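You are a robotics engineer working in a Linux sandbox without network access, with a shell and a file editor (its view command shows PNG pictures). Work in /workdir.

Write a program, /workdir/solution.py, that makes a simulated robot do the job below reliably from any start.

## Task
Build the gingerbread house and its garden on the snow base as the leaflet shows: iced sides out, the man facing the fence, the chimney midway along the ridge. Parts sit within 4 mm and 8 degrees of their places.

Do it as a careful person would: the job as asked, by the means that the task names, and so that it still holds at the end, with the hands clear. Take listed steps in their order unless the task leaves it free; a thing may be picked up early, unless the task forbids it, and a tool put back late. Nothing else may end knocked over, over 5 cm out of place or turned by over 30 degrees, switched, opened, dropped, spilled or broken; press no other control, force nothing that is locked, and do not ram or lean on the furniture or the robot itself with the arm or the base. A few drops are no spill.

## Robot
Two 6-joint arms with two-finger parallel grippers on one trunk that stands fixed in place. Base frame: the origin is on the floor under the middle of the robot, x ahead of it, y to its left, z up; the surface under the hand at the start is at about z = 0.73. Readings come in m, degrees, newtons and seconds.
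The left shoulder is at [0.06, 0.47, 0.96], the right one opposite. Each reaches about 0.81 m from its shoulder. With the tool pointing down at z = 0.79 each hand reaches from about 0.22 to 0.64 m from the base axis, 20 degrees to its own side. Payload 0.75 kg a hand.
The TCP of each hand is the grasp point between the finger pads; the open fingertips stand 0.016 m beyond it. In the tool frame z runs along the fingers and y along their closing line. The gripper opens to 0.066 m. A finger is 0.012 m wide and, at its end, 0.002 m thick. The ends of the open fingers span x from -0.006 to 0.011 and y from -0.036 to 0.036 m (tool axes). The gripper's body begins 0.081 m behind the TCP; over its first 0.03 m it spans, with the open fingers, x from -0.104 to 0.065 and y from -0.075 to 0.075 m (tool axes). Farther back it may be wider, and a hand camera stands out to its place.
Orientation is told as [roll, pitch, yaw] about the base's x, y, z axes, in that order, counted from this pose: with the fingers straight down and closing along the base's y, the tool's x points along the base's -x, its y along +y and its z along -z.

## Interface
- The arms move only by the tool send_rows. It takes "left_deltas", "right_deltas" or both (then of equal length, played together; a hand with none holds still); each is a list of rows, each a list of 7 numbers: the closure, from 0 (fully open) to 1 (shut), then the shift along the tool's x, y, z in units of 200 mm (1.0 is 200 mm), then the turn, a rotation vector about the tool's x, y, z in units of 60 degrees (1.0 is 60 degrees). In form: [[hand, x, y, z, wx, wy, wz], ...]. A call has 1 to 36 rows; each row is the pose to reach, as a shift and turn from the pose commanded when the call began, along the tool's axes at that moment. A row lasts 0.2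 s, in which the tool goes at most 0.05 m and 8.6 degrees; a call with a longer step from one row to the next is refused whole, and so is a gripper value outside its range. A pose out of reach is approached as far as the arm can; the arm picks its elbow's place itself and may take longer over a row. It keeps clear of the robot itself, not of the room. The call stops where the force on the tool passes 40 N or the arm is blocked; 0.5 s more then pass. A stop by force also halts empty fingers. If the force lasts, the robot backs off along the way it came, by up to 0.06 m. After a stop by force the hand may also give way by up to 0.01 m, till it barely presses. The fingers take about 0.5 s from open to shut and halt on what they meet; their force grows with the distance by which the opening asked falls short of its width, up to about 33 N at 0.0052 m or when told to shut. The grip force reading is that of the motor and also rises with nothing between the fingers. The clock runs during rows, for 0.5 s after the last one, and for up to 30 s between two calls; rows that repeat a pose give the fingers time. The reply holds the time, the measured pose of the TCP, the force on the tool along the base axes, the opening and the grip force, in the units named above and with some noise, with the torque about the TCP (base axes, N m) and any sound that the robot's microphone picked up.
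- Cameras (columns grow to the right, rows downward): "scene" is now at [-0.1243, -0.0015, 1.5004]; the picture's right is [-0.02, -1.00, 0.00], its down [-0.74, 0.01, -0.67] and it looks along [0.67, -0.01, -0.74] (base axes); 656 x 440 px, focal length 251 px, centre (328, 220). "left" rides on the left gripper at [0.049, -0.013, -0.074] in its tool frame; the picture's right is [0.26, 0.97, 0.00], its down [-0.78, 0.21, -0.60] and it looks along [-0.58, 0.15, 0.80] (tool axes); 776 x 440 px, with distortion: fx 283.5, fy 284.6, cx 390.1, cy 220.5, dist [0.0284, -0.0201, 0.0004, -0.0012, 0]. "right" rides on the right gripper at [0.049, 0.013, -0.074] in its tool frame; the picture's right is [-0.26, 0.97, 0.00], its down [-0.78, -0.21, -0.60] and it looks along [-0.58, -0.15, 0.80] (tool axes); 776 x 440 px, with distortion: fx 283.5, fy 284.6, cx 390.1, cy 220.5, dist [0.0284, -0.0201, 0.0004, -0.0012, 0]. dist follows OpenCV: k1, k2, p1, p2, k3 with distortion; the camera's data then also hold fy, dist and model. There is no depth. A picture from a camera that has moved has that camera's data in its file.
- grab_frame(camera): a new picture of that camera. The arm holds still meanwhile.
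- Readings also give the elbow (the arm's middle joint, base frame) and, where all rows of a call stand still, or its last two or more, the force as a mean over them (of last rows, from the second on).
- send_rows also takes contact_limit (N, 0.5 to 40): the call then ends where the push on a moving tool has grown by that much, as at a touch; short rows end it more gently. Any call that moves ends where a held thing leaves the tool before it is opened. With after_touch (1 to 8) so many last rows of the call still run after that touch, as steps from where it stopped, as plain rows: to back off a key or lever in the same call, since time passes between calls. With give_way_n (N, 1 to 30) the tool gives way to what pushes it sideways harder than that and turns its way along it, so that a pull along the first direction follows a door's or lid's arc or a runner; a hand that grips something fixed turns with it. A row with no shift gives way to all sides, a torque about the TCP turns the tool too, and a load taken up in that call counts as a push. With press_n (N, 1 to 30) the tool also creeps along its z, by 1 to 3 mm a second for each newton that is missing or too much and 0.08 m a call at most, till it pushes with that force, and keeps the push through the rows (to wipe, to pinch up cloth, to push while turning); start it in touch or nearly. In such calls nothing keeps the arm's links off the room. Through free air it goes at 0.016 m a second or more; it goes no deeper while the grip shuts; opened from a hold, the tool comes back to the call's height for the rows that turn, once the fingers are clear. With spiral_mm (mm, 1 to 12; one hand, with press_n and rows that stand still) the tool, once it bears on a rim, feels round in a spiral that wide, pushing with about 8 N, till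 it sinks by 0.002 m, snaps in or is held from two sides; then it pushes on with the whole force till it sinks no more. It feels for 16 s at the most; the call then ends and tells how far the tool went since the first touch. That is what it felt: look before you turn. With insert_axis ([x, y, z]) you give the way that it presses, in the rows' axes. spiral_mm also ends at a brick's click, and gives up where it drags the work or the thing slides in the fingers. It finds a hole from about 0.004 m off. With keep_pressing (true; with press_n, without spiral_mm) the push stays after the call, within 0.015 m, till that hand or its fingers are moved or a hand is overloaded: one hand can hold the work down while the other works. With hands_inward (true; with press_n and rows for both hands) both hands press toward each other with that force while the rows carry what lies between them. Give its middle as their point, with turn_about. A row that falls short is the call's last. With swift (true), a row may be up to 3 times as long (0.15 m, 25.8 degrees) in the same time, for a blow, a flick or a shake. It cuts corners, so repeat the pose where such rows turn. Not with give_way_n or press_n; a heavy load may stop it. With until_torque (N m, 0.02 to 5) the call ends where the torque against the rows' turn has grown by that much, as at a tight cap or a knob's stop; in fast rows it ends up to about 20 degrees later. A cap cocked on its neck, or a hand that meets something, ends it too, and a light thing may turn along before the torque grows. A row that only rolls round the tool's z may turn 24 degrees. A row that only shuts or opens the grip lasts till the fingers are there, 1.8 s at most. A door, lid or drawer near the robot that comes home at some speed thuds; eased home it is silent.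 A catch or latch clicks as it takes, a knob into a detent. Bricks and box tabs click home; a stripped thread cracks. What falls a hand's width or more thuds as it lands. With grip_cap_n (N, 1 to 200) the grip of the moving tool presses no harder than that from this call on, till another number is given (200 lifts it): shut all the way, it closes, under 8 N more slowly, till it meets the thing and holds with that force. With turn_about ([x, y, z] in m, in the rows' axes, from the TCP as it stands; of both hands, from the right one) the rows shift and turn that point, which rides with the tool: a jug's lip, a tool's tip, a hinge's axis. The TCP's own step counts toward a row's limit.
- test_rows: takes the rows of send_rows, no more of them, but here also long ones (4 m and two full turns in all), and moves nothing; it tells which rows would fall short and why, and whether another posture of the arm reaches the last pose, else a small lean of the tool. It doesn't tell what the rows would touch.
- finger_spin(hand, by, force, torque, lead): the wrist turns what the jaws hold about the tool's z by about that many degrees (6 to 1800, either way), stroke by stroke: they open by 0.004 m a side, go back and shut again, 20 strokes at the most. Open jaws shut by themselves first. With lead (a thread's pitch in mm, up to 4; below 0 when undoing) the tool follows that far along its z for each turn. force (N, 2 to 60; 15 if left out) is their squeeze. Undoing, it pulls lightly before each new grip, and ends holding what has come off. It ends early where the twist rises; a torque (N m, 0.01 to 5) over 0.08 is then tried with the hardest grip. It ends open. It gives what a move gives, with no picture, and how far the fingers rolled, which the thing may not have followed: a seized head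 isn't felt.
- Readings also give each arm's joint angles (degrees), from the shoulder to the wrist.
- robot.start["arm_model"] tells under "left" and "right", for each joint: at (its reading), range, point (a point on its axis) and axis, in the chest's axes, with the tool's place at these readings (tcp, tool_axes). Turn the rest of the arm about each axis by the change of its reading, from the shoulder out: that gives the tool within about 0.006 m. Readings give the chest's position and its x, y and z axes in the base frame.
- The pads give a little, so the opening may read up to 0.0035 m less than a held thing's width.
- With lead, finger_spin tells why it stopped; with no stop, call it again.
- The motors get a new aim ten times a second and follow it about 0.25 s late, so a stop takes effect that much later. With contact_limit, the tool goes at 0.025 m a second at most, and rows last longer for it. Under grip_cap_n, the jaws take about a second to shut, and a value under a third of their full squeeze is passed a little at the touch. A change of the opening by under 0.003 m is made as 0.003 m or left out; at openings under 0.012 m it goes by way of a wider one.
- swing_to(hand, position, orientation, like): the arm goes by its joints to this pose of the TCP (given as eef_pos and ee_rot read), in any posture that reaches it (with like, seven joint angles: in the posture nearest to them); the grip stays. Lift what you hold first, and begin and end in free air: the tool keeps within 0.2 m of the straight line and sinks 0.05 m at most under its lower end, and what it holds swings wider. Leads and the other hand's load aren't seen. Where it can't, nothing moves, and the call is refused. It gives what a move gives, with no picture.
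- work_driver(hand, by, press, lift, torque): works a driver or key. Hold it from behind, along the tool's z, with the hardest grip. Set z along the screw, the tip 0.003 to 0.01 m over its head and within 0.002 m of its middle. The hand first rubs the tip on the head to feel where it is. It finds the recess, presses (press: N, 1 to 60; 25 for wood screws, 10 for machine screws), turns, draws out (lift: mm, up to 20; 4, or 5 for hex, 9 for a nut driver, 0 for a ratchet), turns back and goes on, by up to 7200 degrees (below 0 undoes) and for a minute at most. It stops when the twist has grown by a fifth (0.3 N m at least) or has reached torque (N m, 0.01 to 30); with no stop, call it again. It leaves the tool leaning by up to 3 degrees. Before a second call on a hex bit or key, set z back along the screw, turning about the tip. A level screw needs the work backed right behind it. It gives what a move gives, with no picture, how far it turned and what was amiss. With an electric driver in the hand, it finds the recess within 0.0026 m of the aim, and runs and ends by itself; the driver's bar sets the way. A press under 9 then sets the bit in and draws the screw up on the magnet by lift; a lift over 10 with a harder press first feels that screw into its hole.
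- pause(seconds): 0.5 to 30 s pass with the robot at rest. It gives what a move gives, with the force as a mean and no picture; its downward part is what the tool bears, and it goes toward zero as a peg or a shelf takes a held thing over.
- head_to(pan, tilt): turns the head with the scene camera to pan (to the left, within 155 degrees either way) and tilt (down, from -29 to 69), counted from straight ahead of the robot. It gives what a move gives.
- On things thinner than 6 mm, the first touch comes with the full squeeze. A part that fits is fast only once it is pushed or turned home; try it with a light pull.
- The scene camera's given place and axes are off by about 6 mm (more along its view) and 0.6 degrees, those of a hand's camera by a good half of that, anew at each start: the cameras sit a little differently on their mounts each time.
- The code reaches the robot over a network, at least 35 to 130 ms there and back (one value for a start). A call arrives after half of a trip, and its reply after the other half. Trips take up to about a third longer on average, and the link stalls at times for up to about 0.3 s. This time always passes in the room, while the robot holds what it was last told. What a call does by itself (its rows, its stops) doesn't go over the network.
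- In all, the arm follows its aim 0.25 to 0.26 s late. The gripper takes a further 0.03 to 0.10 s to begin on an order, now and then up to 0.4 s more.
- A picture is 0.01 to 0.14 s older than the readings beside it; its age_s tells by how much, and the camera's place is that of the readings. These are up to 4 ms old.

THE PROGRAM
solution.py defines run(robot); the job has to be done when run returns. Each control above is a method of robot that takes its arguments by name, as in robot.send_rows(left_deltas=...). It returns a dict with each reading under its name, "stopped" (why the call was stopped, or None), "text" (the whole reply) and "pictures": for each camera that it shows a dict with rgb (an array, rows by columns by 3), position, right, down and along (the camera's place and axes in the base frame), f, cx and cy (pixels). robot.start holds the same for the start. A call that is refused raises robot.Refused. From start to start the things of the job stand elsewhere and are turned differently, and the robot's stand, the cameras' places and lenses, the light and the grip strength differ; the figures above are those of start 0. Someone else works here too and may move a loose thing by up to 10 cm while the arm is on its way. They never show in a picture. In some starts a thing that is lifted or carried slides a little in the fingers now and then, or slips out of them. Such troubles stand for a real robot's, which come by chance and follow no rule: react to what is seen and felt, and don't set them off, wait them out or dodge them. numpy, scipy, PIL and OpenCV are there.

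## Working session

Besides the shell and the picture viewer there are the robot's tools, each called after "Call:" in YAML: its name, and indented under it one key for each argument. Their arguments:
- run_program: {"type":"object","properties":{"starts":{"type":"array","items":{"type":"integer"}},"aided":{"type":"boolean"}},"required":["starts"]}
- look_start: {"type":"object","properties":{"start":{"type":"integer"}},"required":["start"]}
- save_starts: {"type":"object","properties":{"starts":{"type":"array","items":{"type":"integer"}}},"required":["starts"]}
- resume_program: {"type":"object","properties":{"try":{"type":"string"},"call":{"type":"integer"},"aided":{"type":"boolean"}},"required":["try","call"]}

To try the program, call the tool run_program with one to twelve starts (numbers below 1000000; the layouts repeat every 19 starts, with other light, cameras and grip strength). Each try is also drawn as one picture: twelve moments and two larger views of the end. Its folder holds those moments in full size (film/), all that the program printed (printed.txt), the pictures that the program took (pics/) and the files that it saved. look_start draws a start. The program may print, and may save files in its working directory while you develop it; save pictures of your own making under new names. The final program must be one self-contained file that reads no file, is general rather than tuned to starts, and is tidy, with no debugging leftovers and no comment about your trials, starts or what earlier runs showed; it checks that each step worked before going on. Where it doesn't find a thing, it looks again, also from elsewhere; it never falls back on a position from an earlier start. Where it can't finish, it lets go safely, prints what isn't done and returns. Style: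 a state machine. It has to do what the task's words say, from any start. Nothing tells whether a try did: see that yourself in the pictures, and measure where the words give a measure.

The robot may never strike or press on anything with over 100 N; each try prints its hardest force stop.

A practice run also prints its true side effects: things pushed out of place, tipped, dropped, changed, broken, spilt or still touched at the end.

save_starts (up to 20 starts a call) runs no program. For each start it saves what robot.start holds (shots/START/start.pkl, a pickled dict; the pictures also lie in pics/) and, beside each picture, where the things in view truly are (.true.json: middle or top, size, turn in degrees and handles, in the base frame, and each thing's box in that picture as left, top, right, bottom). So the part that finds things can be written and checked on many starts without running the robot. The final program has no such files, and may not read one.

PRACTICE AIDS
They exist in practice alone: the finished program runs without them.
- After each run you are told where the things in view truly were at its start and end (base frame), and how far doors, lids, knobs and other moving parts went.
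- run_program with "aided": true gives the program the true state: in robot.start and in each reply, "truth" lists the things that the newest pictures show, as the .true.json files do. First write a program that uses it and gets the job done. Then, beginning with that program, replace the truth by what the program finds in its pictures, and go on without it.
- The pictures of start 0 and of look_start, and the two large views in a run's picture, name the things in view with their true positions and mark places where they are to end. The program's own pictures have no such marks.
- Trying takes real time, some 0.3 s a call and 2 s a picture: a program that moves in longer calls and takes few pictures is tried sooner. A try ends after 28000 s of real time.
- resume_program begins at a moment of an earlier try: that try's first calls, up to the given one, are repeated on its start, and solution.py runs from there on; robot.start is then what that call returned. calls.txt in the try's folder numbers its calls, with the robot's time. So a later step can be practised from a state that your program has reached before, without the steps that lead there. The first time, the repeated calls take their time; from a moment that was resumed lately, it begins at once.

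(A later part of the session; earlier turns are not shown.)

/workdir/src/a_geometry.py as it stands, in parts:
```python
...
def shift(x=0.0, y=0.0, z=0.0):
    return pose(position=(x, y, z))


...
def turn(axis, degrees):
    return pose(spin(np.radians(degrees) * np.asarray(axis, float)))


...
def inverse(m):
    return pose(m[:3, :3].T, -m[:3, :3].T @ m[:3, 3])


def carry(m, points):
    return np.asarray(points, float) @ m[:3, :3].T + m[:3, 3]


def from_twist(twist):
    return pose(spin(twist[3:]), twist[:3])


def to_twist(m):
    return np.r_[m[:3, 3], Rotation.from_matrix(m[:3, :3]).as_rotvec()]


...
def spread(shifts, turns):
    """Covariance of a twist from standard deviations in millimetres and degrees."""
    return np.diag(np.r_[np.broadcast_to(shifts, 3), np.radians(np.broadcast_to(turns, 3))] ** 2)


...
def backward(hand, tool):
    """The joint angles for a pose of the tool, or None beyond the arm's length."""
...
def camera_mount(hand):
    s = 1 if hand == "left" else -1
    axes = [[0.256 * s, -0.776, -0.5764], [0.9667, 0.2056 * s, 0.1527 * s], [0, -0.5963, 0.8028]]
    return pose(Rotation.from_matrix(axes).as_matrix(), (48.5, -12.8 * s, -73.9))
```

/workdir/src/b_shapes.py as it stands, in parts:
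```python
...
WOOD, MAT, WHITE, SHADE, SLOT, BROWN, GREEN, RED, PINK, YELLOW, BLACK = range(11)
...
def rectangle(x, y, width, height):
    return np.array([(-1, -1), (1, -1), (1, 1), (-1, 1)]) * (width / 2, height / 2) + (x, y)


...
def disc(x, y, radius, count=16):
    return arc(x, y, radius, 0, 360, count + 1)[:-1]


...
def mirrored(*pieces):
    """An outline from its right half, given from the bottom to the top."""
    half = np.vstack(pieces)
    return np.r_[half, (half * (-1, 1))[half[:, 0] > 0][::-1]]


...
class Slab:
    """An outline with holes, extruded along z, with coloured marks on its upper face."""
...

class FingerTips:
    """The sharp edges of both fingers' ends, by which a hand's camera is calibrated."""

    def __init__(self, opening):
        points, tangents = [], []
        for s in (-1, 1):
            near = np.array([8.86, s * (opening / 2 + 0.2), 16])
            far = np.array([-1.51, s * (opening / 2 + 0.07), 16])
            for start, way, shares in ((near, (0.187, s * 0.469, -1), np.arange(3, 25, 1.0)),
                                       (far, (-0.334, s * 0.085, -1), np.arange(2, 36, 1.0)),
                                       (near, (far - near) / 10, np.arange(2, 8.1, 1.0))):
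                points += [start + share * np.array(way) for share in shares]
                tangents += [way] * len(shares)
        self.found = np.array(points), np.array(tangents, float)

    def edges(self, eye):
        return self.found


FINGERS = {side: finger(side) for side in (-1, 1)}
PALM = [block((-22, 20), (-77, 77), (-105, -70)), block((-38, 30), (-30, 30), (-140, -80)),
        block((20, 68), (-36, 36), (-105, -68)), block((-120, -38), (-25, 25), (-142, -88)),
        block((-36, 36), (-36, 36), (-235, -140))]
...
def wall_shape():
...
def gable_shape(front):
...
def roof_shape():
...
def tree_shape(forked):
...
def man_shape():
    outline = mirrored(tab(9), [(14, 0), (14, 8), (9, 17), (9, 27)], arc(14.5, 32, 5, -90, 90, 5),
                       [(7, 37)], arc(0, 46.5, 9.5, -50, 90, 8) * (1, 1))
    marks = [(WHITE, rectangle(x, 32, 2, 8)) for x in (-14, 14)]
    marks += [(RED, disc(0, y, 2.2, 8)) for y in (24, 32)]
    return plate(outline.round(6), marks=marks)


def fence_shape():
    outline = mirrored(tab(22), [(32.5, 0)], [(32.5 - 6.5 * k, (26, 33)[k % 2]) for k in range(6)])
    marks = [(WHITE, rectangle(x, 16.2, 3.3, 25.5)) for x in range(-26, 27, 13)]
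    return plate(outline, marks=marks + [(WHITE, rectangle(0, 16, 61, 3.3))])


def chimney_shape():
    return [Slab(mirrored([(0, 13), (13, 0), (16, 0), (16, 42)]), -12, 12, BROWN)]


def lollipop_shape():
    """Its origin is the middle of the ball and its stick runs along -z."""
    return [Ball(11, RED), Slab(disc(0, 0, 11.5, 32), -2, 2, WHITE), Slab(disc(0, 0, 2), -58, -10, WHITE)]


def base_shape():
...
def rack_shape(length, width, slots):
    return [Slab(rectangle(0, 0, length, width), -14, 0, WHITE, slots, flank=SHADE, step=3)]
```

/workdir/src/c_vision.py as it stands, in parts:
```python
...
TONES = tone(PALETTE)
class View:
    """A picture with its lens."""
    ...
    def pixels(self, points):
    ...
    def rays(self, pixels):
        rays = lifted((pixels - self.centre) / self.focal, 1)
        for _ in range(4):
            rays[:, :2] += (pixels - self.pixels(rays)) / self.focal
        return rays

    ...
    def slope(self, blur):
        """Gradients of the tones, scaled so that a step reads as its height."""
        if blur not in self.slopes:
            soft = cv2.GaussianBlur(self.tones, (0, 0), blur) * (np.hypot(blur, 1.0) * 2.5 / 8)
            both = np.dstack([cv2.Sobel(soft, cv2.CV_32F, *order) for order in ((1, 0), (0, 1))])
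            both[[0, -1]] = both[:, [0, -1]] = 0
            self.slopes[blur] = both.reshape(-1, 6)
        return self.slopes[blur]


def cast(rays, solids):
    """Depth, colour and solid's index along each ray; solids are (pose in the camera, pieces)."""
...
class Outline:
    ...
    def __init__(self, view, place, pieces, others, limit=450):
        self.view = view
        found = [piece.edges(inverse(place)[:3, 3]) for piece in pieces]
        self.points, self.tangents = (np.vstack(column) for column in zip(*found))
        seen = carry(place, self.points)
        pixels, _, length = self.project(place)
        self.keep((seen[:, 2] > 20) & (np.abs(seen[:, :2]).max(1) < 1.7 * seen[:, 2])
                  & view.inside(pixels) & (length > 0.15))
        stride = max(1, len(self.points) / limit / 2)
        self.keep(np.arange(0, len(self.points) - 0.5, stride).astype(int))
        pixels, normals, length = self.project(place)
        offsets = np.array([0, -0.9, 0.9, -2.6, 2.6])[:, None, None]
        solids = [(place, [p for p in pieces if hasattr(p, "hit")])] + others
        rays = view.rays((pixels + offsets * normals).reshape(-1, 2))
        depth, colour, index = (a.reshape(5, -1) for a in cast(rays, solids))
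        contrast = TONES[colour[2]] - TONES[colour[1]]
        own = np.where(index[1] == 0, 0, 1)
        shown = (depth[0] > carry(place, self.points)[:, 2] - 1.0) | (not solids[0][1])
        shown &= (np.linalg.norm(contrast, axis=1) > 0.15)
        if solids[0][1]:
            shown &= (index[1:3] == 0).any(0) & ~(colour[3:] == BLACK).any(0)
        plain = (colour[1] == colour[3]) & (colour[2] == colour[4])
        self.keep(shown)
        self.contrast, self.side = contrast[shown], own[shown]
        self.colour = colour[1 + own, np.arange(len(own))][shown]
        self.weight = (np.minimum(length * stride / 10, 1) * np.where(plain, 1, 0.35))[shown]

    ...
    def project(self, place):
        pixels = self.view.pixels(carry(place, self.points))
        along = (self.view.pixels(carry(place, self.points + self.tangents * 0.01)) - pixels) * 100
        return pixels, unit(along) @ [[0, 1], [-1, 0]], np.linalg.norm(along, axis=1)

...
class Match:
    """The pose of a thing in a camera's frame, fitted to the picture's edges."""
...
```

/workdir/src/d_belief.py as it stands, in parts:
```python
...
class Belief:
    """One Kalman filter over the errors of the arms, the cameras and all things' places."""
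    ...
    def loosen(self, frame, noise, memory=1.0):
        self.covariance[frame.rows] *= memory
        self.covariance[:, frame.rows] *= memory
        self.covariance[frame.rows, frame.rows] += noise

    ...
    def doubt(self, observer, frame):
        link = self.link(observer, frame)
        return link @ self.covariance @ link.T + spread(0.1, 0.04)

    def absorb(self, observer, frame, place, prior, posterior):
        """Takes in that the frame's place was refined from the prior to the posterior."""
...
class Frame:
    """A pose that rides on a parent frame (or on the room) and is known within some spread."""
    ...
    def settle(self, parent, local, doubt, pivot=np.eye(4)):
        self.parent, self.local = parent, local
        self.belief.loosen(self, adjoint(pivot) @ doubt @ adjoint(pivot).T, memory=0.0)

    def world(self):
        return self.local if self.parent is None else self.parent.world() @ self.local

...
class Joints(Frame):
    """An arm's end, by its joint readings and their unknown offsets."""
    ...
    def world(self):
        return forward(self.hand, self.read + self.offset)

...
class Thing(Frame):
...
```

View /workdir/tmp/m.png

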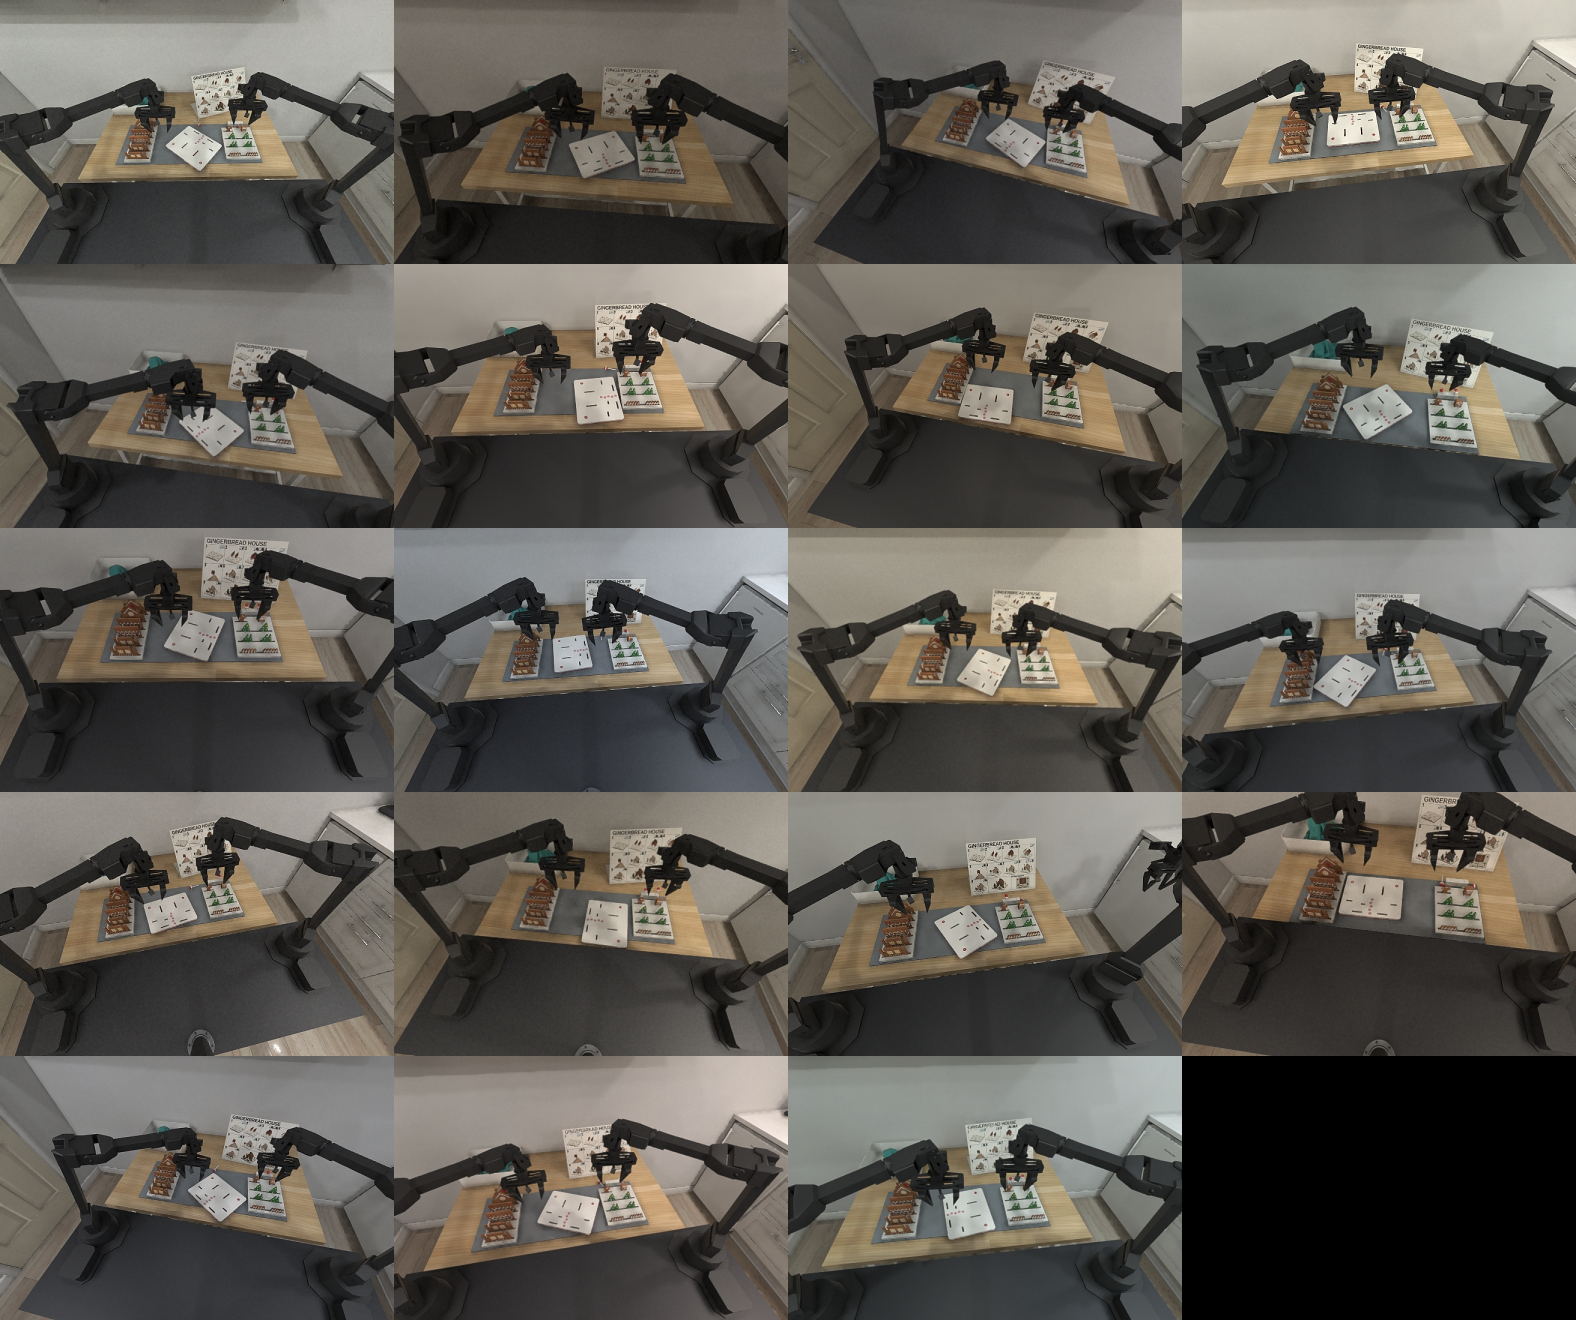

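```bash
cd /workdir && cat > src/e_world.py <<'E'
# ---------------------------------------------------------------- the kit and its leaflet

def standing(x, y, z, yaw):
    """A plate on edge; at a yaw of 0 its iced face looks along -y."""
    return shift(x, y, z) @ turn(Z, yaw) @ turn(X, 90)


def on_slope(side):
    return standing(0, 35, 118, 90 * side) @ turn(X, -45) @ shift(0, -92, 3)


SHAPES = {"wall": wall_shape(), "front gable": gable_shape(True), "back gable": gable_shape(False),
          "roof": roof_shape(), "chimney": chimney_shape(), "forked tree": tree_shape(True),
          "pointed tree": tree_shape(False), "lollipop": lollipop_shape(), "man": man_shape(),
          "fence": fence_shape()}

# The racks stand on the mat, and the parts are packed into them like this.
RACKS = {
    "plate rack": (shift(5, 305, 14), rack_shape(300, 150, [rectangle(x, 0, 8, 128) for x in range(-130, 131, 52)])),
    "garden rack": (shift(-10, -310, 14), rack_shape(250, 190, [rectangle(x, 0, 8, 170) for x in (-105, -40, 25)]
                                                  + [rectangle(90, 57, 8, 56)])),
    "block": (shift(147, -312.5, 25), [Slab(rectangle(0, 0, 24, 95), -25, 0, WHITE, flank=SHADE,
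                                            holes=[disc(0, y, 2.7, 8) for y in (-32.5, 32.5)])])}
PACKING = [("wall", "plate rack", standing(-130, 0, -3, -90)), ("wall", "plate rack", standing(-78, 0, -3, -90)),
           ("roof", "plate rack", standing(-26, 0, -14, -90)), ("roof", "plate rack", standing(26, 0, -14, -90)),
           ("back gable", "plate rack", standing(78, 0, -14, -90)),
           ("front gable", "plate rack", standing(130, 0, -14, -90)),
           ("chimney", "garden rack", standing(95, -45, 0, -90)), ("man", "garden rack", standing(90, 57, -3, -90))]
for side in (-1, 1):
    PACKING += [("fence", "garden rack", standing(-105, 49 * side, -3, -90)),
                ("forked tree", "garden rack", standing(-40, 45 * side, -3, -90)),
                ("pointed tree", "garden rack", standing(25, 45 * side, -14, -90)),
                ("lollipop", "block", shift(0, 32.5 * side, 33))]

TABLE_HEIGHT, MAT_SIZE, MAT_THICKNESS, BASE_THICKNESS = 730.0, (320, 820), 8.0, 16.0


class Hand:
    """The frames of one hand, from its joints to its camera."""

    def __init__(self, belief, name):
        self.name, self.opening = name, FULL_OPENING
        self.joints = Joints(belief, name)
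        self.tool = Frame(belief, self.joints, np.eye(4), FLEX)
        self.camera = Frame(belief, self.tool, camera_mount(name), spread((2, 2, 4.5), 0.25))

    def place_at(self, read):
        """Takes new joint readings; what was known of the arm's flex fades as it moves."""
        memory = np.exp(-np.linalg.norm(read - self.joints.read) / 1.5)
        self.joints.read = read
        self.tool.local = from_twist(to_twist(self.tool.local) * memory)
        self.joints.belief.loosen(self.tool, FLEX * (1 - memory ** 2), memory)

    def solids(self, tool=None, opening=None):
        tool = self.tool.world() if tool is None else tool
        half = (self.opening if opening is None else opening) / 2
        return [(tool, PALM)] + [(tool @ shift(y=s * half), FINGERS[s]) for s in (-1, 1)]


FLEX = spread(0.7, 0.2)


class World:
    """Everything on the table, and the looking that keeps its places up to date."""

    def __init__(self):
        self.belief, self.rng = Belief(), np.random.default_rng(0)
        self.hands = {name: Hand(self.belief, name) for name in HANDS}
        self.scene = Frame(self.belief, None, np.eye(4), spread(6, 0.6))
        top = TABLE_HEIGHT + MAT_THICKNESS
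        mat = [Slab(rectangle(0, 0, *MAT_SIZE), -MAT_THICKNESS, 0, MAT, step=8)]
        self.mat = Thing(self.belief, "mat", mat, None, shift(480, 30, top), spread((70, 30, 3), (0.1, 0.1, 3)))
        self.base = Thing(self.belief, "base", base_shape(), self.mat, shift(z=BASE_THICKNESS), lying(80, 30))
        self.racks = {name: Thing(self.belief, name, pieces, self.mat, local, lying(3, 1))
                      for name, (local, pieces) in RACKS.items()}
        self.parts = [Thing(self.belief, kind, SHAPES[kind], self.racks[rack], local, spread(0.8, 1.2))
                      for kind, rack, local in PACKING]
        self.things = [self.mat, self.base, *self.racks.values(), *self.parts]

    def surroundings(self, camera, but=None):
        into = inverse(camera.world())
        solids = [(thing.world(), thing.pieces) for thing in self.things if thing is not but and thing.located]
        solids += [solid for hand in self.hands.values() for solid in hand.solids()]
        return [(into @ place, pieces) for place, pieces in solids]

    def match(self, view, camera, thing, effort=1.0):
        prior = self.belief.doubt(camera, thing)
        expected = inverse(camera.world()) @ thing.world()
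        return Match(view, expected, prior, thing.pieces, self.surroundings(camera, thing), self.rng, effort), prior

    def observe(self, view, camera, thing, quality=0.5, support=8.0):
        """Refines a thing's place, and all that hangs on it, if the picture shows it as expected."""
        match, prior = self.match(view, camera, thing)
        match.accepted = match.quality >= quality and match.support >= support and match.surprise < 6
        if match.accepted:
            self.belief.absorb(camera, thing, match.place, prior, match.covariance)
        return match

    def calibrate(self, view, hand):
        """Finds how the camera sits on the hand from the finger tips in its picture."""
        prior = self.belief.doubt(hand.camera, hand.tool)
        match = Match(view, inverse(hand.camera.local), prior, [FingerTips(hand.opening)], [], self.rng)
        if match.quality >= 0.6:
            self.belief.absorb(hand.camera, hand.tool, match.place, prior, match.covariance)
        return match


def lying(shifts, turns):
    """The spread of a thing that rests flat on a level top."""
    return spread((shifts, shifts, 0.2), (0.08, 0.08, turns))


E
python3 - <<'E'
import re
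p='/workdir/src/c_vision.py'; s=open(p).read()
old=s[s.index("        solids = [(place, [p for p in pieces"):s.index("        plain = (colour[1]")]
new='''        rays = view.rays((pixels + offsets * normals).reshape(-1, 2))
        depth, colour, index = (a.reshape(5, -1) for a in cast(rays, [(place, pieces)] + others))
        contrast, own = TONES[colour[2]] - TONES[colour[1]], np.where(index[1] == 0, 0, 1)
        shown = (depth[0] > carry(place, self.points)[:, 2] - 1.0) & (index[1:3] == 0).any(0)
        shown &= (np.linalg.norm(contrast, axis=1) > 0.15) & ~((colour == BLACK) & (index > 0)).any(0)
'''
s=s.replace(old,new); open(p,'w').write(s)
p='/workdir/src/b_shapes.py'; s=open(p).read()
old=s[s.index("class FingerTips:"):s.index("FINGERS = {side")]
new='''class FingerTip(Hull):
    """A finger's end with its three sharp edges, by which a hand's camera is calibrated."""

    def __init__(self, side, opening):
        near = np.array([8.86, side * (opening / 2 + 0.2), 16])
        far = np.array([-1.51, side * (opening / 2 + 0.07), 16])
        outer, inner = np.array([0.187, side * 0.469, -1]), np.array([-0.334, side * 0.085, -1])
        super().__init__([near, far, near + 50 * outer, far + 50 * inner, near + (9, side * 4.3, -50)])
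        runs = ((near, outer, range(3, 25)), (far, inner, range(2, 36)), (near, (far - near) / 10, range(2, 9)))
        self.points = np.array([start + k * way for start, way, steps in runs for k in steps])
        self.tangents = np.array([way for _, way, steps in runs for _ in steps])

    def edges(self, eye):
        return self.points, self.tangents


'''
s=s.replace(old,new); open(p,'w').write(s)
p='/workdir/src/e_world.py'; s=open(p).read()
s=s.replace("        match = Match(view, inverse(hand.camera.local), prior, [FingerTips(hand.opening)], [], self.rng)","        tips = [FingerTip(side, hand.opening) for side in (-1, 1)]\n        match = Match(view, inverse(hand.camera.local), prior, tips, [], self.rng)")
open(p,'w').write(s)
E
cat > dev.py <<'E'
import glob,pickle,time,os
_d=os.path.dirname(os.path.abspath(__file__))
for _f in sorted(glob.glob(_d+'/src/[a-y]_*.py')): exec(compile(open(_f).read(),_f,'exec'))
np.set_printoptions(precision=2,suppress=True,linewidth=200)
def save(n,im): cv2.imwrite('/workdir/tmp/'+n,np.ascontiguousarray(im[:,:,::-1]))
def canvas(view,k=2): return cv2.resize(view.rgb.astype(np.uint8),None,fx=k,fy=k,interpolation=cv2.INTER_CUBIC)
def draw(im,m,k=2):
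    px=m.outline.project(m.place)[0]; fit=getattr(m,'fitting',np.zeros(len(px),bool))
    if len(fit)!=len(px): fit=np.zeros(len(px),bool)
    for p,f in zip(px,fit): cv2.circle(im,tuple(int(v) for v in np.rint(((p+.5)*k-.5)*8)),8,(0,255,0) if f else (255,0,255),-1,cv2.LINE_AA,3)
def tile(ims,nc,flip=False):
    ims=[np.ascontiguousarray(i[::-1,::-1]) if flip else i for i in ims]
    while len(ims)%nc: ims.append(ims[0]*0)
    return np.vstack([np.hstack(ims[r:r+nc]) for r in range(0,len(ims),nc)])
def info(m): return 'q%.2f s%.0f/%.0f z%.1f'%(m.quality,m.support,m.expected_support,getattr(m,'surprise',-1))
def brief(M): return np.r_[M[:3,3],np.degrees(to_twist(M)[3:])]
E
cat > exp/v1.py <<'E'
import sys; sys.path.insert(0,'.')
from dev import *
import dev
L6=pickle.load(open('runs/006_start14/log.pkl','rb'))[:13]
L4=pickle.load(open('runs/004_start14/log.pkl','rb'))
def getpic(e):
    for x in e[4:]:
        if 'rgb' in x: return x
        if e[1] in x and isinstance(x[e[1]],dict): return x[e[1]]
        if 'pictures' in x and e[1] in x['pictures']: return x['pictures'][e[1]]
W=World()
W.mat.settle(None,shift(482,30,738),spread((.1,.1,.1),(0.01,0.01,.01)))
W.base.settle(W.mat,inverse(W.mat.local)@shift(464,5,754)@turn(Z,27),lying(.5,.3))
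for h in HANDS: W.hands[h].place_at(np.radians([0,-20,110,0,90,0]))
items=[(e['h'],e['pic'],'b') for e in L6]+[(e[1],getpic(e),'r') for e in L4[8:19]]
ims=[]
for h,pic,k in items:
    t=time.time(); v=View(pic); H=W.hands[h]; H.place_at(backward(h,v.stated@inverse(camera_mount(h)))); im=canvas(v)
    m=W.calibrate(v,H); out=[h,'tips',info(m)]; draw(im,m)
    for th in ([W.base] if k=='b' else [W.racks['plate rack']] if h=='left' else [W.racks['garden rack'],W.racks['block']])+([] if k=='b' else W.parts+[W.mat]):
        m=W.observe(v,H.camera,th,0.5 if th is not W.mat else 2)
        if m.expected_support>3: out+=[th.name,info(m)]; draw(im,m)
    print(*out,'%.2fs'%(time.time()-t)); ims.append(im); H.place_at(np.radians([0,-20,110,0,90,0]))
for h in HANDS: H=W.hands[h]; print(np.degrees(H.joints.offset),brief(inverse(camera_mount(h))@H.camera.local))
for th in W.things: print(th.name,th.world()[:3,3])
save('m.png',tile([ims[13],ims[16]],1,True)); save('a.png',tile([ims[18],ims[22]],1,True))
E
python3 exp/v1.py
```

```text
/workdir/src/b_shapes.py:130: RuntimeWarning: divide by zero encountered in scalar divide
  for share in np.arange(0, 1, step / np.linalg.norm(side))])
Traceback (most recent call last):
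  File "/workdir/exp/v1.py", line 19, in <module>
    m=W.calibrate(v,H); out=[h,'tips',info(m)]; draw(im,m)
  File "/workdir/src/e_world.py", line 103, in calibrate
    match = Match(view, inverse(hand.camera.local), prior, tips, [], self.rng)
  File "/workdir/src/c_vision.py", line 175, in __init__
    self.place = expected @ from_twist(self.outline.search(expected, prior, rng, effort)[0])
                                       ~~~~~~~~~~~~~~~~~~~^^^^^^^^^^^^^^^^^^^^^^^^^^^^^^
  File "/workdir/src/c_vision.py", line 137, in search
    slopes = self.view.slope(max(blur, 1))[cells[..., 1] * self.view.size[0] + cells[..., 0]]
             ~~~~~~~~~~~~~~~^^^^^^^^^^^^^^
  File "/workdir/src/c_vision.py", line 55, in slope
    both = np.dstack([cv2.Sobel(soft, cv2.CV_32F, *order) for order in ((1, 0), (0, 1))])
                      ~~~~~~~~~^^^^^^^^^^^^^^^^^^^^^^^^^^
cv2.error: OpenCV(4.12.0) /io/opencv/modules/imgproc/src/filter.simd.hpp:3096: error: (-213:The function/feature is not implemented) Unsupported combination of buffer format (=22), and destination format (=21) in function 'getLinearColumnFilter'
```

```bash
cd /workdir && sed -i 's/\[half\[:, 0\] > 0\]/[half[:, 0] > 1e-6]/; s/arc(0, 46.5, 9.5, -50, 90, 8) \* (1, 1))/arc(0, 46.5, 9.5, -50, 90, 8))/; s/plate(outline.round(6), /plate(outline, /' src/b_shapes.py && sed -i 's/\* (np.hypot(blur, 1.0) \* 2.5 \/ 8)/* np.float32(np.hypot(blur, 1) * 2.5 \/ 8)/' src/c_vision.py && python3 exp/v1.py
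```

```text
left tips q0.97 s35/38 z1.8 base q0.81 s136/183 z0.5 0.50s
left tips q0.96 s34/36 z0.7 base q0.76 s133/179 z1.3 0.16s
left tips q0.96 s34/36 z0.4 base q0.93 s132/141 z1.2 0.16s
left tips q0.94 s34/36 z0.4 base q0.89 s205/231 z1.3 0.16s
left tips q0.95 s34/36 z0.5 base q0.78 s124/161 z1.4 0.16s
left tips q0.97 s35/36 z0.4 base q0.86 s104/121 z1.1 0.15s
left tips q1.00 s36/36 z0.4 base q0.87 s198/228 z1.1 0.16s
right tips q0.99 s40/38 z2.1 base q0.88 s156/196 z3.0 0.25s
right tips q0.93 s37/40 z0.2 base q0.91 s172/192 z1.4 0.15s
right tips q0.96 s39/40 z0.3 base q0.80 s166/211 z1.4 0.16s
right tips q0.87 s35/40 z0.2 base q0.90 s210/239 z1.7 0.16s
right tips q0.84 s34/40 z0.2 base q0.83 s150/176 z2.4 0.17s
right tips q1.00 s40/40 z0.2 base q0.78 s141/183 z1.4 0.16s
right tips q0.94 s38/40 z0.2 garden rack q0.72 s100/179 z3.9 block q0.82 s15/16 z2.6 chimney q0.58 s8/14 z4.9 man q0.49 s10/22 z4.2 fence q0.94 s35/36 z6.1 forked tree q0.84 s27/31 z6.0 pointed tree q0.69 s17/27 z5.4 lollipop q0.00 s0/14 z0.0 fence q0.98 s35/32 z5.7 forked tree q0.82 s25/32 z5.0 pointed tree q0.66 s20/28 z4.8 lollipop q0.12 s2/14 z2.2 mat q0.90 s43/45 z3.7 1.01s
right tips q0.87 s35/40 z0.1 garden rack q0.73 s121/198 z4.0 block q0.66 s19/29 z3.4 chimney q0.60 s11/19 z2.7 man q0.69 s18/25 z5.5 fence q0.76 s16/21 z4.8 forked tree q0.73 s24/31 z4.8 pointed tree q0.64 s18/27 z1.6 lollipop q0.00 s0/15 z0.0 fence q0.87 s22/25 z4.0 forked tree q0.80 s17/21 z1.1 pointed tree q0.53 s17/31 z1.4 lollipop q0.25 s4/16 z5.3 mat q0.73 s10/14 z1.4 0.89s
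right tips q0.92 s37/40 z0.2 garden rack q0.51 s67/142 z3.8 block q0.66 s24/36 z5.0 chimney q0.62 s14/22 z2.2 man q0.59 s12/20 z1.2 forked tree q0.49 s12/20 z4.7 pointed tree q0.46 s13/26 z1.5 lollipop q0.00 s0/16 z0.0 forked tree q0.48 s12/18 z4.4 pointed tree q0.37 s8/20 z0.9 lollipop q0.52 s8/17 z6.9 mat q0.52 s3/8 z0.9 0.81s
right tips q0.97 s39/40 z0.2 garden rack q0.58 s59/104 z4.0 block q0.62 s28/45 z6.8 chimney q0.76 s14/20 z2.4 man q0.59 s11/17 z0.9 pointed tree q0.58 s13/18 z4.4 lollipop q0.00 s0/15 z0.0 pointed tree q0.54 s11/17 z1.3 lollipop q0.11 s2/16 z2.1 mat q0.23 s3/14 z1.4 0.47s
right tips q0.94 s38/40 z0.2 garden rack q0.58 s32/64 z3.9 block q0.16 s8/47 z3.3 chimney q0.69 s19/31 z3.0 man q0.34 s7/17 z3.9 lollipop q0.00 s0/9 z0.0 lollipop q0.07 s1/10 z1.6 mat q0.49 s18/38 z4.3 0.34s
left tips q0.98 s35/36 z0.3 plate rack q0.83 s53/75 z1.1 wall q0.79 s36/45 z0.6 wall q0.82 s38/45 z1.0 roof q0.79 s47/60 z0.8 roof q0.95 s24/24 z0.9 back gable q0.94 s26/28 z0.3 front gable q0.91 s31/36 z0.4 mat q0.71 s50/69 z6.4 1.11s
left tips q0.96 s34/36 z0.2 plate rack q0.82 s84/108 z1.0 wall q0.63 s27/42 z2.2 wall q0.78 s37/48 z2.1 roof q0.73 s60/82 z0.7 roof q0.81 s31/38 z0.6 back gable q0.93 s30/33 z0.6 front gable q0.90 s41/44 z1.2 mat q0.58 s31/50 z6.0 0.95s
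left tips q0.94 s34/36 z0.3 plate rack q0.63 s62/83 z1.6 wall q0.18 s4/31 z1.9 wall q0.63 s23/38 z3.9 roof q0.65 s50/79 z4.1 roof q0.76 s50/66 z2.0 back gable q0.93 s38/41 z0.2 front gable q0.89 s44/49 z1.1 mat q0.09 s3/27 z2.4 0.86s
left tips q0.98 s35/36 z0.3 plate rack q0.77 s56/75 z1.4 wall q0.56 s8/14 z2.1 roof q0.67 s27/39 z3.8 roof q0.65 s51/79 z1.7 back gable q0.81 s43/54 z1.1 front gable q0.88 s51/58 z2.2 mat q0.09 s2/24 z2.7 0.61s
left tips q1.00 s36/36 z0.3 plate rack q0.82 s61/74 z1.3 roof q0.89 s8/9 z1.9 roof q0.72 s29/41 z2.9 back gable q0.70 s44/62 z1.0 front gable q0.82 s63/76 z1.5 mat q0.04 s1/20 z3.2 0.50s
left tips q0.98 s35/36 z0.2 plate rack q0.82 s55/77 z1.3 back gable q0.64 s24/46 z3.5 front gable q0.64 s62/99 z2.8 mat q0.00 s0/41 z0.0 0.42s
[ 0.26  0.09 -0.12  0.07  0.29  0.07] [-0.76 -2.54 -5.28  0.06  0.15 -0.13]
[-0.26 -0.93  1.35  2.02 -2.11 -1.42] [-0.3  -3.45  2.64 -0.29 -0.18  0.29]
mat [482.05  30.04 738.  ]
base [465.16   5.53 754.13]
plate rack [486.84 335.75 751.83]
garden rack [ 471.71 -274.74  751.62]
block [ 634.94 -275.57  763.45]
wall [356.75 335.13 749.07]
wall [408.8  335.34 748.9 ]
roof [460.64 335.72 737.51]
roof [512.44 335.84 737.45]
back gable [564.94 336.22 737.55]
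front gable [617.48 336.47 737.7 ]
chimney [ 568.17 -323.81  750.94]
man [ 561.6  -221.53  748.03]
fence [ 366.96 -327.95  749.72]
forked tree [ 431.38 -323.61  750.11]
pointed tree [ 497.93 -324.08  737.05]
lollipop [ 635.28 -308.06  796.46]
fence [ 365.67 -230.62  748.34]
forked tree [ 431.03 -234.4   749.5 ]
pointed tree [ 497.15 -234.03  737.36]
lollipop [ 634.52 -243.06  796.44]
```

View /workdir/tmp/m.png

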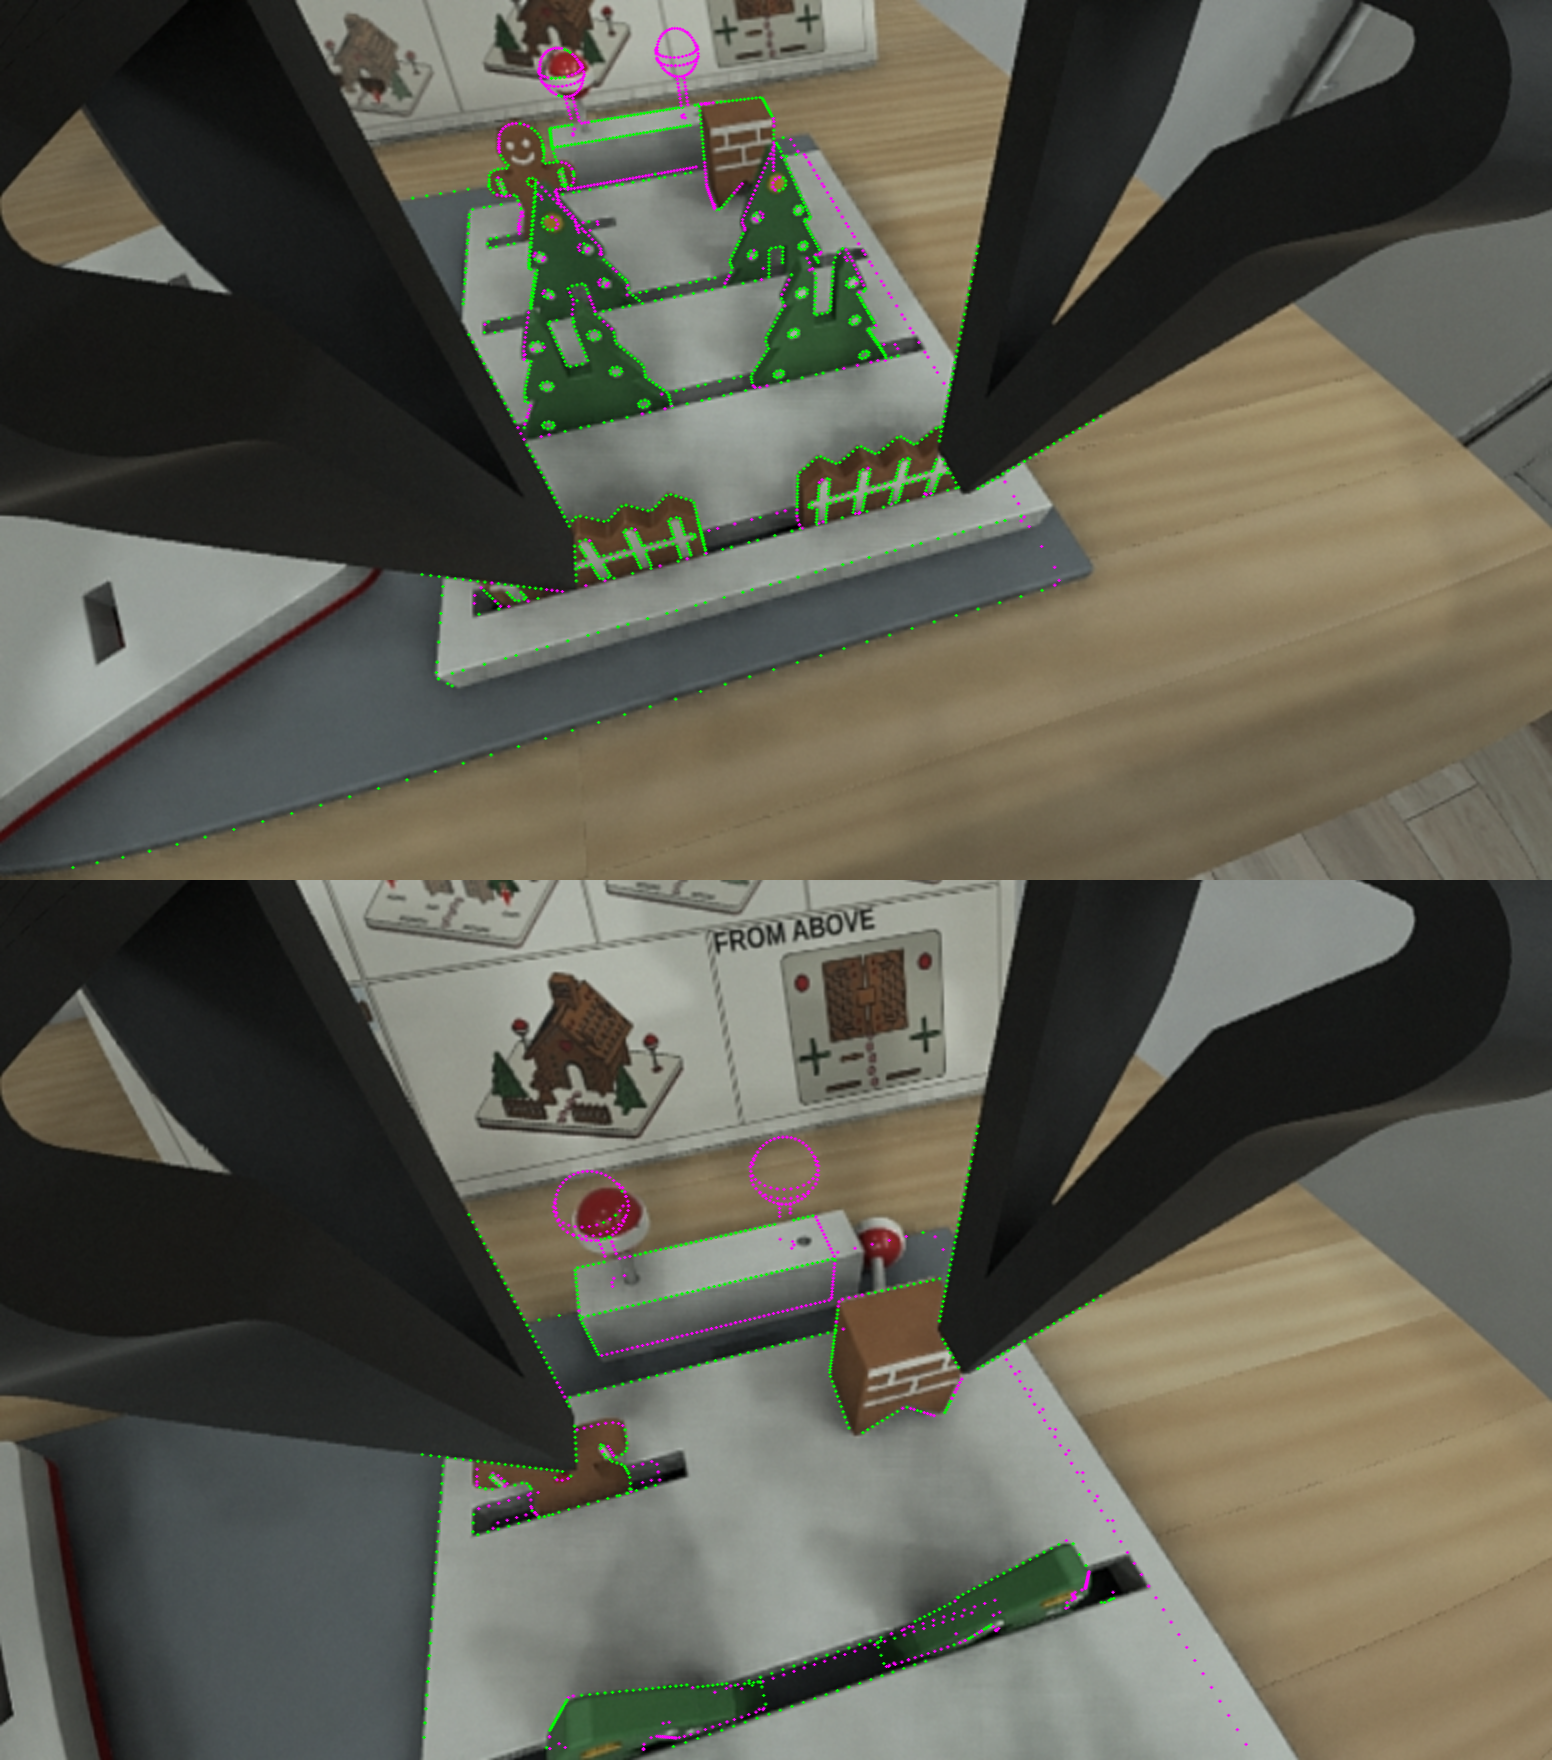

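```bash
cd /workdir && python3 - <<'E'
p='/workdir/src/e_world.py'; s=open(p).read()
s=s.replace("rack_shape(250, 190, [rectangle(x, 0, 8, 170)","rack_shape(250, 200, [rectangle(x, 0, 8, 180)").replace("rectangle(90, 57, 8, 56)","rectangle(90, 57, 8, 66)").replace("rectangle(0, 0, 24, 95)","rectangle(0, 0, 24, 105)")
open(p,'w').write(s)
p='/workdir/exp/v1.py'; s=open(p).read()
s=s.replace("ims=[]\n","ims=[]; cams=[]\nL7=pickle.load(open('runs/007_start14/log.pkl','rb'))\nitems=items[:18]+[('right',L7[i]['pic'],'r%d'%i) for i in (23,30,34,38,42)]+items[18:]\nW.parts[11].located=False\n")
s=s.replace("    m=W.calibrate(v,H); out=[h,'tips',info(m)]; draw(im,m)","    out=[h]\n    H.opening=66 if len(k)==1 else L7[int(k[1:])]['r'][h+'_opening']*1e3\n    if len(k)==1: W.calibrate(v,H)")
s=s.replace(",W.racks['block']]","]").replace("W.parts+[W.mat]","[p for p in W.parts if p.name!='lollipop']")
s=s.replace("ims.append(im);","ims.append(im); cams.append((h,k,pic,H.camera.world()));")
s+="pickle.dump(cams,open('tmp/cams.pkl','wb'))\n"
open(p,'w').write(s)
E
python3 exp/v1.py | tail -42 | cut -c1-250
cat >> dev.py <<'E'
def rectify(v,CO,ext,res,z=0):
    U,V=np.meshgrid(np.arange(ext[0],ext[1],res),np.arange(ext[3],ext[2],-res)); pc=carry(CO,np.stack([U,V,U*0+z],-1))
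    uv=v.pixels(pc).astype(np.float32); uv[(pc[...,2]<10)|(np.abs(pc[...,:2]).max(-1)>1.7*pc[...,2])]=-10
    return cv2.remap(v.rgb.astype(np.uint8),uv[...,0],uv[...,1],cv2.INTER_CUBIC)
def grid(im,ext,res,step=10):
    im=np.ascontiguousarray(im); o=im.copy()
    for u in np.arange(np.ceil(ext[0]/step)*step,ext[1],step):
        x=int(round((u-ext[0])/res)); cv2.line(o,(x,0),(x,9999),(0,255,255),1)
        for a in (im,o): cv2.putText(a,'%d'%u,(x+2,12),0,0.4,(255,255,0),1)
    for w in np.arange(np.ceil(ext[2]/step)*step,ext[3],step):
        y=int(round((ext[3]-w)/res)); cv2.line(o,(0,y),(9999,y),(0,255,255),1)
        for a in (im,o): cv2.putText(a,'%d'%w,(2,y-2),0,0.4,(255,255,0),1)
    return cv2.addWeighted(im,0.7,o,0.3,0)
E
cat > exp/v2.py <<'E'
import sys; sys.path.insert(0,'.')
from dev import *
import warnings; warnings.simplefilter('ignore')
C=pickle.load(open('tmp/cams.pkl','rb'))
def mos(sel,ext,res,z,pct=70,step=10):
    st=[]
    for h,k,pic,M in sel:
        im=rectify(View(pic),inverse(M),ext,res,z).astype(np.float32); im[cv2.dilate((im.max(2)<45).astype(np.uint8),np.ones((3,3)))>0]=np.nan; st.append(im)
    return grid(np.nan_to_num(np.nanpercentile(np.array(st),pct,axis=0)).astype(np.uint8),ext,res,step)
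R=[c for c in C if c[0]=='right' and c[1][0]=='r']
a=mos(R,(330,680,-400,-160),0.35,752,60)
b=mos(C,(280,700,-420,500),0.84,738,50,20)
a=np.vstack([a,np.hstack([mos(R[2:5]+R[7:],(600,666,-360,-218),0.3,z,60)[:410+64,:200] for z in (756,758,760,762,764)])])
H=max(len(a),len(b)); save('m.png',np.hstack([np.pad(x,((0,H-len(x)),(0,0),(0,0))) for x in (a,b)]))
E
python3 exp/v2.py
```

```text
right base q0.90 s210/239 z1.7 0.14s
right base q0.83 s149/176 z2.4 0.14s
right base q0.77 s140/183 z1.4 0.15s
right garden rack q0.85 s123/188 z3.5 chimney q0.73 s10/14 z0.7 man q0.66 s14/20 z0.8 fence q0.96 s34/34 z1.8 forked tree q0.87 s27/31 z1.1 pointed tree q0.72 s19/27 z1.6 fence q0.96 s35/35 z2.0 forked tree q0.82 s26/32 z1.1 pointed tree q0.69 s21/28
right garden rack q0.81 s158/203 z2.1 chimney q0.72 s13/18 z1.1 man q0.71 s17/24 z1.4 fence q0.77 s17/20 z3.3 forked tree q0.74 s21/27 z1.4 pointed tree q0.69 s19/28 z1.2 fence q0.84 s18/25 z2.7 forked tree q0.76 s16/21 z0.8 pointed tree q0.66 s22/33
right garden rack q0.74 s114/152 z2.2 chimney q0.77 s14/22 z2.1 man q0.60 s12/20 z0.7 forked tree q0.50 s12/20 z4.1 pointed tree q0.54 s14/27 z0.5 forked tree q0.53 s13/18 z4.0 pointed tree q0.41 s8/19 z0.8 0.45s
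right garden rack q0.79 s82/115 z2.3 chimney q0.93 s15/20 z1.9 man q0.65 s11/18 z0.9 pointed tree q0.33 s7/20 z2.0 pointed tree q0.50 s10/17 z2.1 0.35s
right garden rack q0.84 s63/73 z4.1 chimney q0.65 s18/32 z2.0 man q0.59 s13/15 z5.5 0.21s
right garden rack q0.62 s91/156 z2.6 man q0.64 s16/24 z0.7 pointed tree q0.00 s0/3 z-1.0 fence q0.65 s18/27 z1.6 forked tree q0.54 s33/60 z1.8 pointed tree q0.49 s29/57 z1.1 0.39s
right garden rack q0.77 s109/135 z1.0 chimney q0.71 s26/38 z2.9 fence q0.78 s20/28 z3.0 forked tree q0.40 s14/27 z3.2 pointed tree q0.47 s20/40 z3.7 forked tree q0.56 s14/24 z2.3 0.45s
right garden rack q0.69 s89/126 z1.3 chimney q0.81 s23/29 z2.4 fence q0.82 s20/24 z1.6 forked tree q0.01 s0/47 z0.5 pointed tree q0.50 s12/20 z4.2 pointed tree q0.57 s13/23 z1.1 0.50s
right garden rack q0.76 s86/115 z5.0 man q0.51 s10/20 z1.2 forked tree q0.49 s24/48 z4.5 pointed tree q0.28 s12/40 z3.9 0.31s
right garden rack q0.84 s88/108 z2.6 chimney q0.81 s27/34 z4.4 man q0.03 s1/20 z0.1 forked tree q0.00 s0/35 z0.0 pointed tree q0.01 s0/49 z0.3 0.41s
left plate rack q0.78 s54/75 z1.2 wall q0.80 s36/45 z0.6 wall q0.82 s37/45 z1.0 roof q0.79 s48/60 z0.7 roof q0.96 s24/24 z0.9 back gable q0.94 s26/28 z0.3 front gable q0.92 s31/36 z0.4 0.86s
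left plate rack q0.81 s76/109 z0.9 wall q0.62 s27/42 z2.2 wall q0.78 s37/47 z2.0 roof q0.73 s60/82 z0.8 roof q0.81 s31/38 z0.6 back gable q0.92 s30/33 z0.6 front gable q0.90 s41/44 z1.3 0.84s
left plate rack q0.79 s60/78 z1.0 wall q0.56 s12/25 z1.9 wall q0.65 s25/38 z2.7 roof q0.67 s53/80 z0.7 roof q0.76 s50/66 z1.1 back gable q0.95 s39/41 z0.4 front gable q0.90 s44/49 z1.2 0.72s
left plate rack q0.81 s57/63 z1.0 wall q0.54 s8/15 z1.0 roof q0.65 s26/40 z2.1 roof q0.66 s52/82 z2.3 back gable q0.82 s44/54 z1.3 front gable q0.87 s51/58 z1.5 0.63s
left plate rack q0.82 s61/66 z1.0 roof q0.86 s8/8 z0.9 roof q0.72 s29/41 z2.2 back gable q0.71 s45/62 z1.2 front gable q0.81 s62/76 z1.3 0.51s
left plate rack q0.84 s61/77 z1.0 back gable q0.66 s25/43 z3.3 front gable q0.64 s62/99 z2.8 0.34s
[ 0.35  0.05 -0.04  0.13  0.27  0.08] [-0.77 -2.54 -5.28  0.06  0.16 -0.13]
[-0.21 -0.6   0.76  1.94 -1.96 -1.44] [-0.28 -3.5   2.64 -0.33 -0.19  0.3 ]
mat [482.07  30.06 738.  ]
base [465.85   6.49 754.09]
plate rack [486.5  336.9  751.82]
garden rack [ 474.75 -277.75  752.12]
block [ 629.08 -282.43  763.04]
wall [356.64 336.08 749.1 ]
wall [408.55 336.39 748.69]
roof [460.73 336.78 737.47]
roof [512.41 336.94 737.44]
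back gable [564.62 337.38 737.56]
front gable [617.17 337.7  737.69]
chimney [ 571.41 -322.06  752.04]
man [ 563.76 -220.58  748.6 ]
fence [ 369.14 -327.35  749.57]
forked tree [ 435.5  -323.42  748.95]
pointed tree [ 499.83 -322.25  739.34]
lollipop [ 629.08 -314.93  796.04]
fence [ 369.03 -229.27  748.59]
forked tree [ 434.9  -232.91  749.05]
pointed tree [ 500.18 -232.79  738.3 ]
lollipop [ 629.08 -249.93  796.03]Traceback (most recent call last):
  File "/workdir/exp/v2.py", line 13, in <module>
    a=np.vstack([a,np.hstack([mos(R[2:5]+R[7:],(600,666,-360,-218),0.3,z,60)[:410+64,:200] for z in (756,758,760,762,764)])])
    return _nx.concatenate(arrs, 0, dtype=dtype, casting=casting)
           ~~~~~~~~~~~~~~~^^^^^^^^^^^^^^^^^^^^^^^^^^^^^^^^^^^^^^^
ValueError: all the input array dimensions except for the concatenation axis must match exactly, but along dimension 1, the array at index 0 has size 1001 and the array at index 1 has size 1000
```

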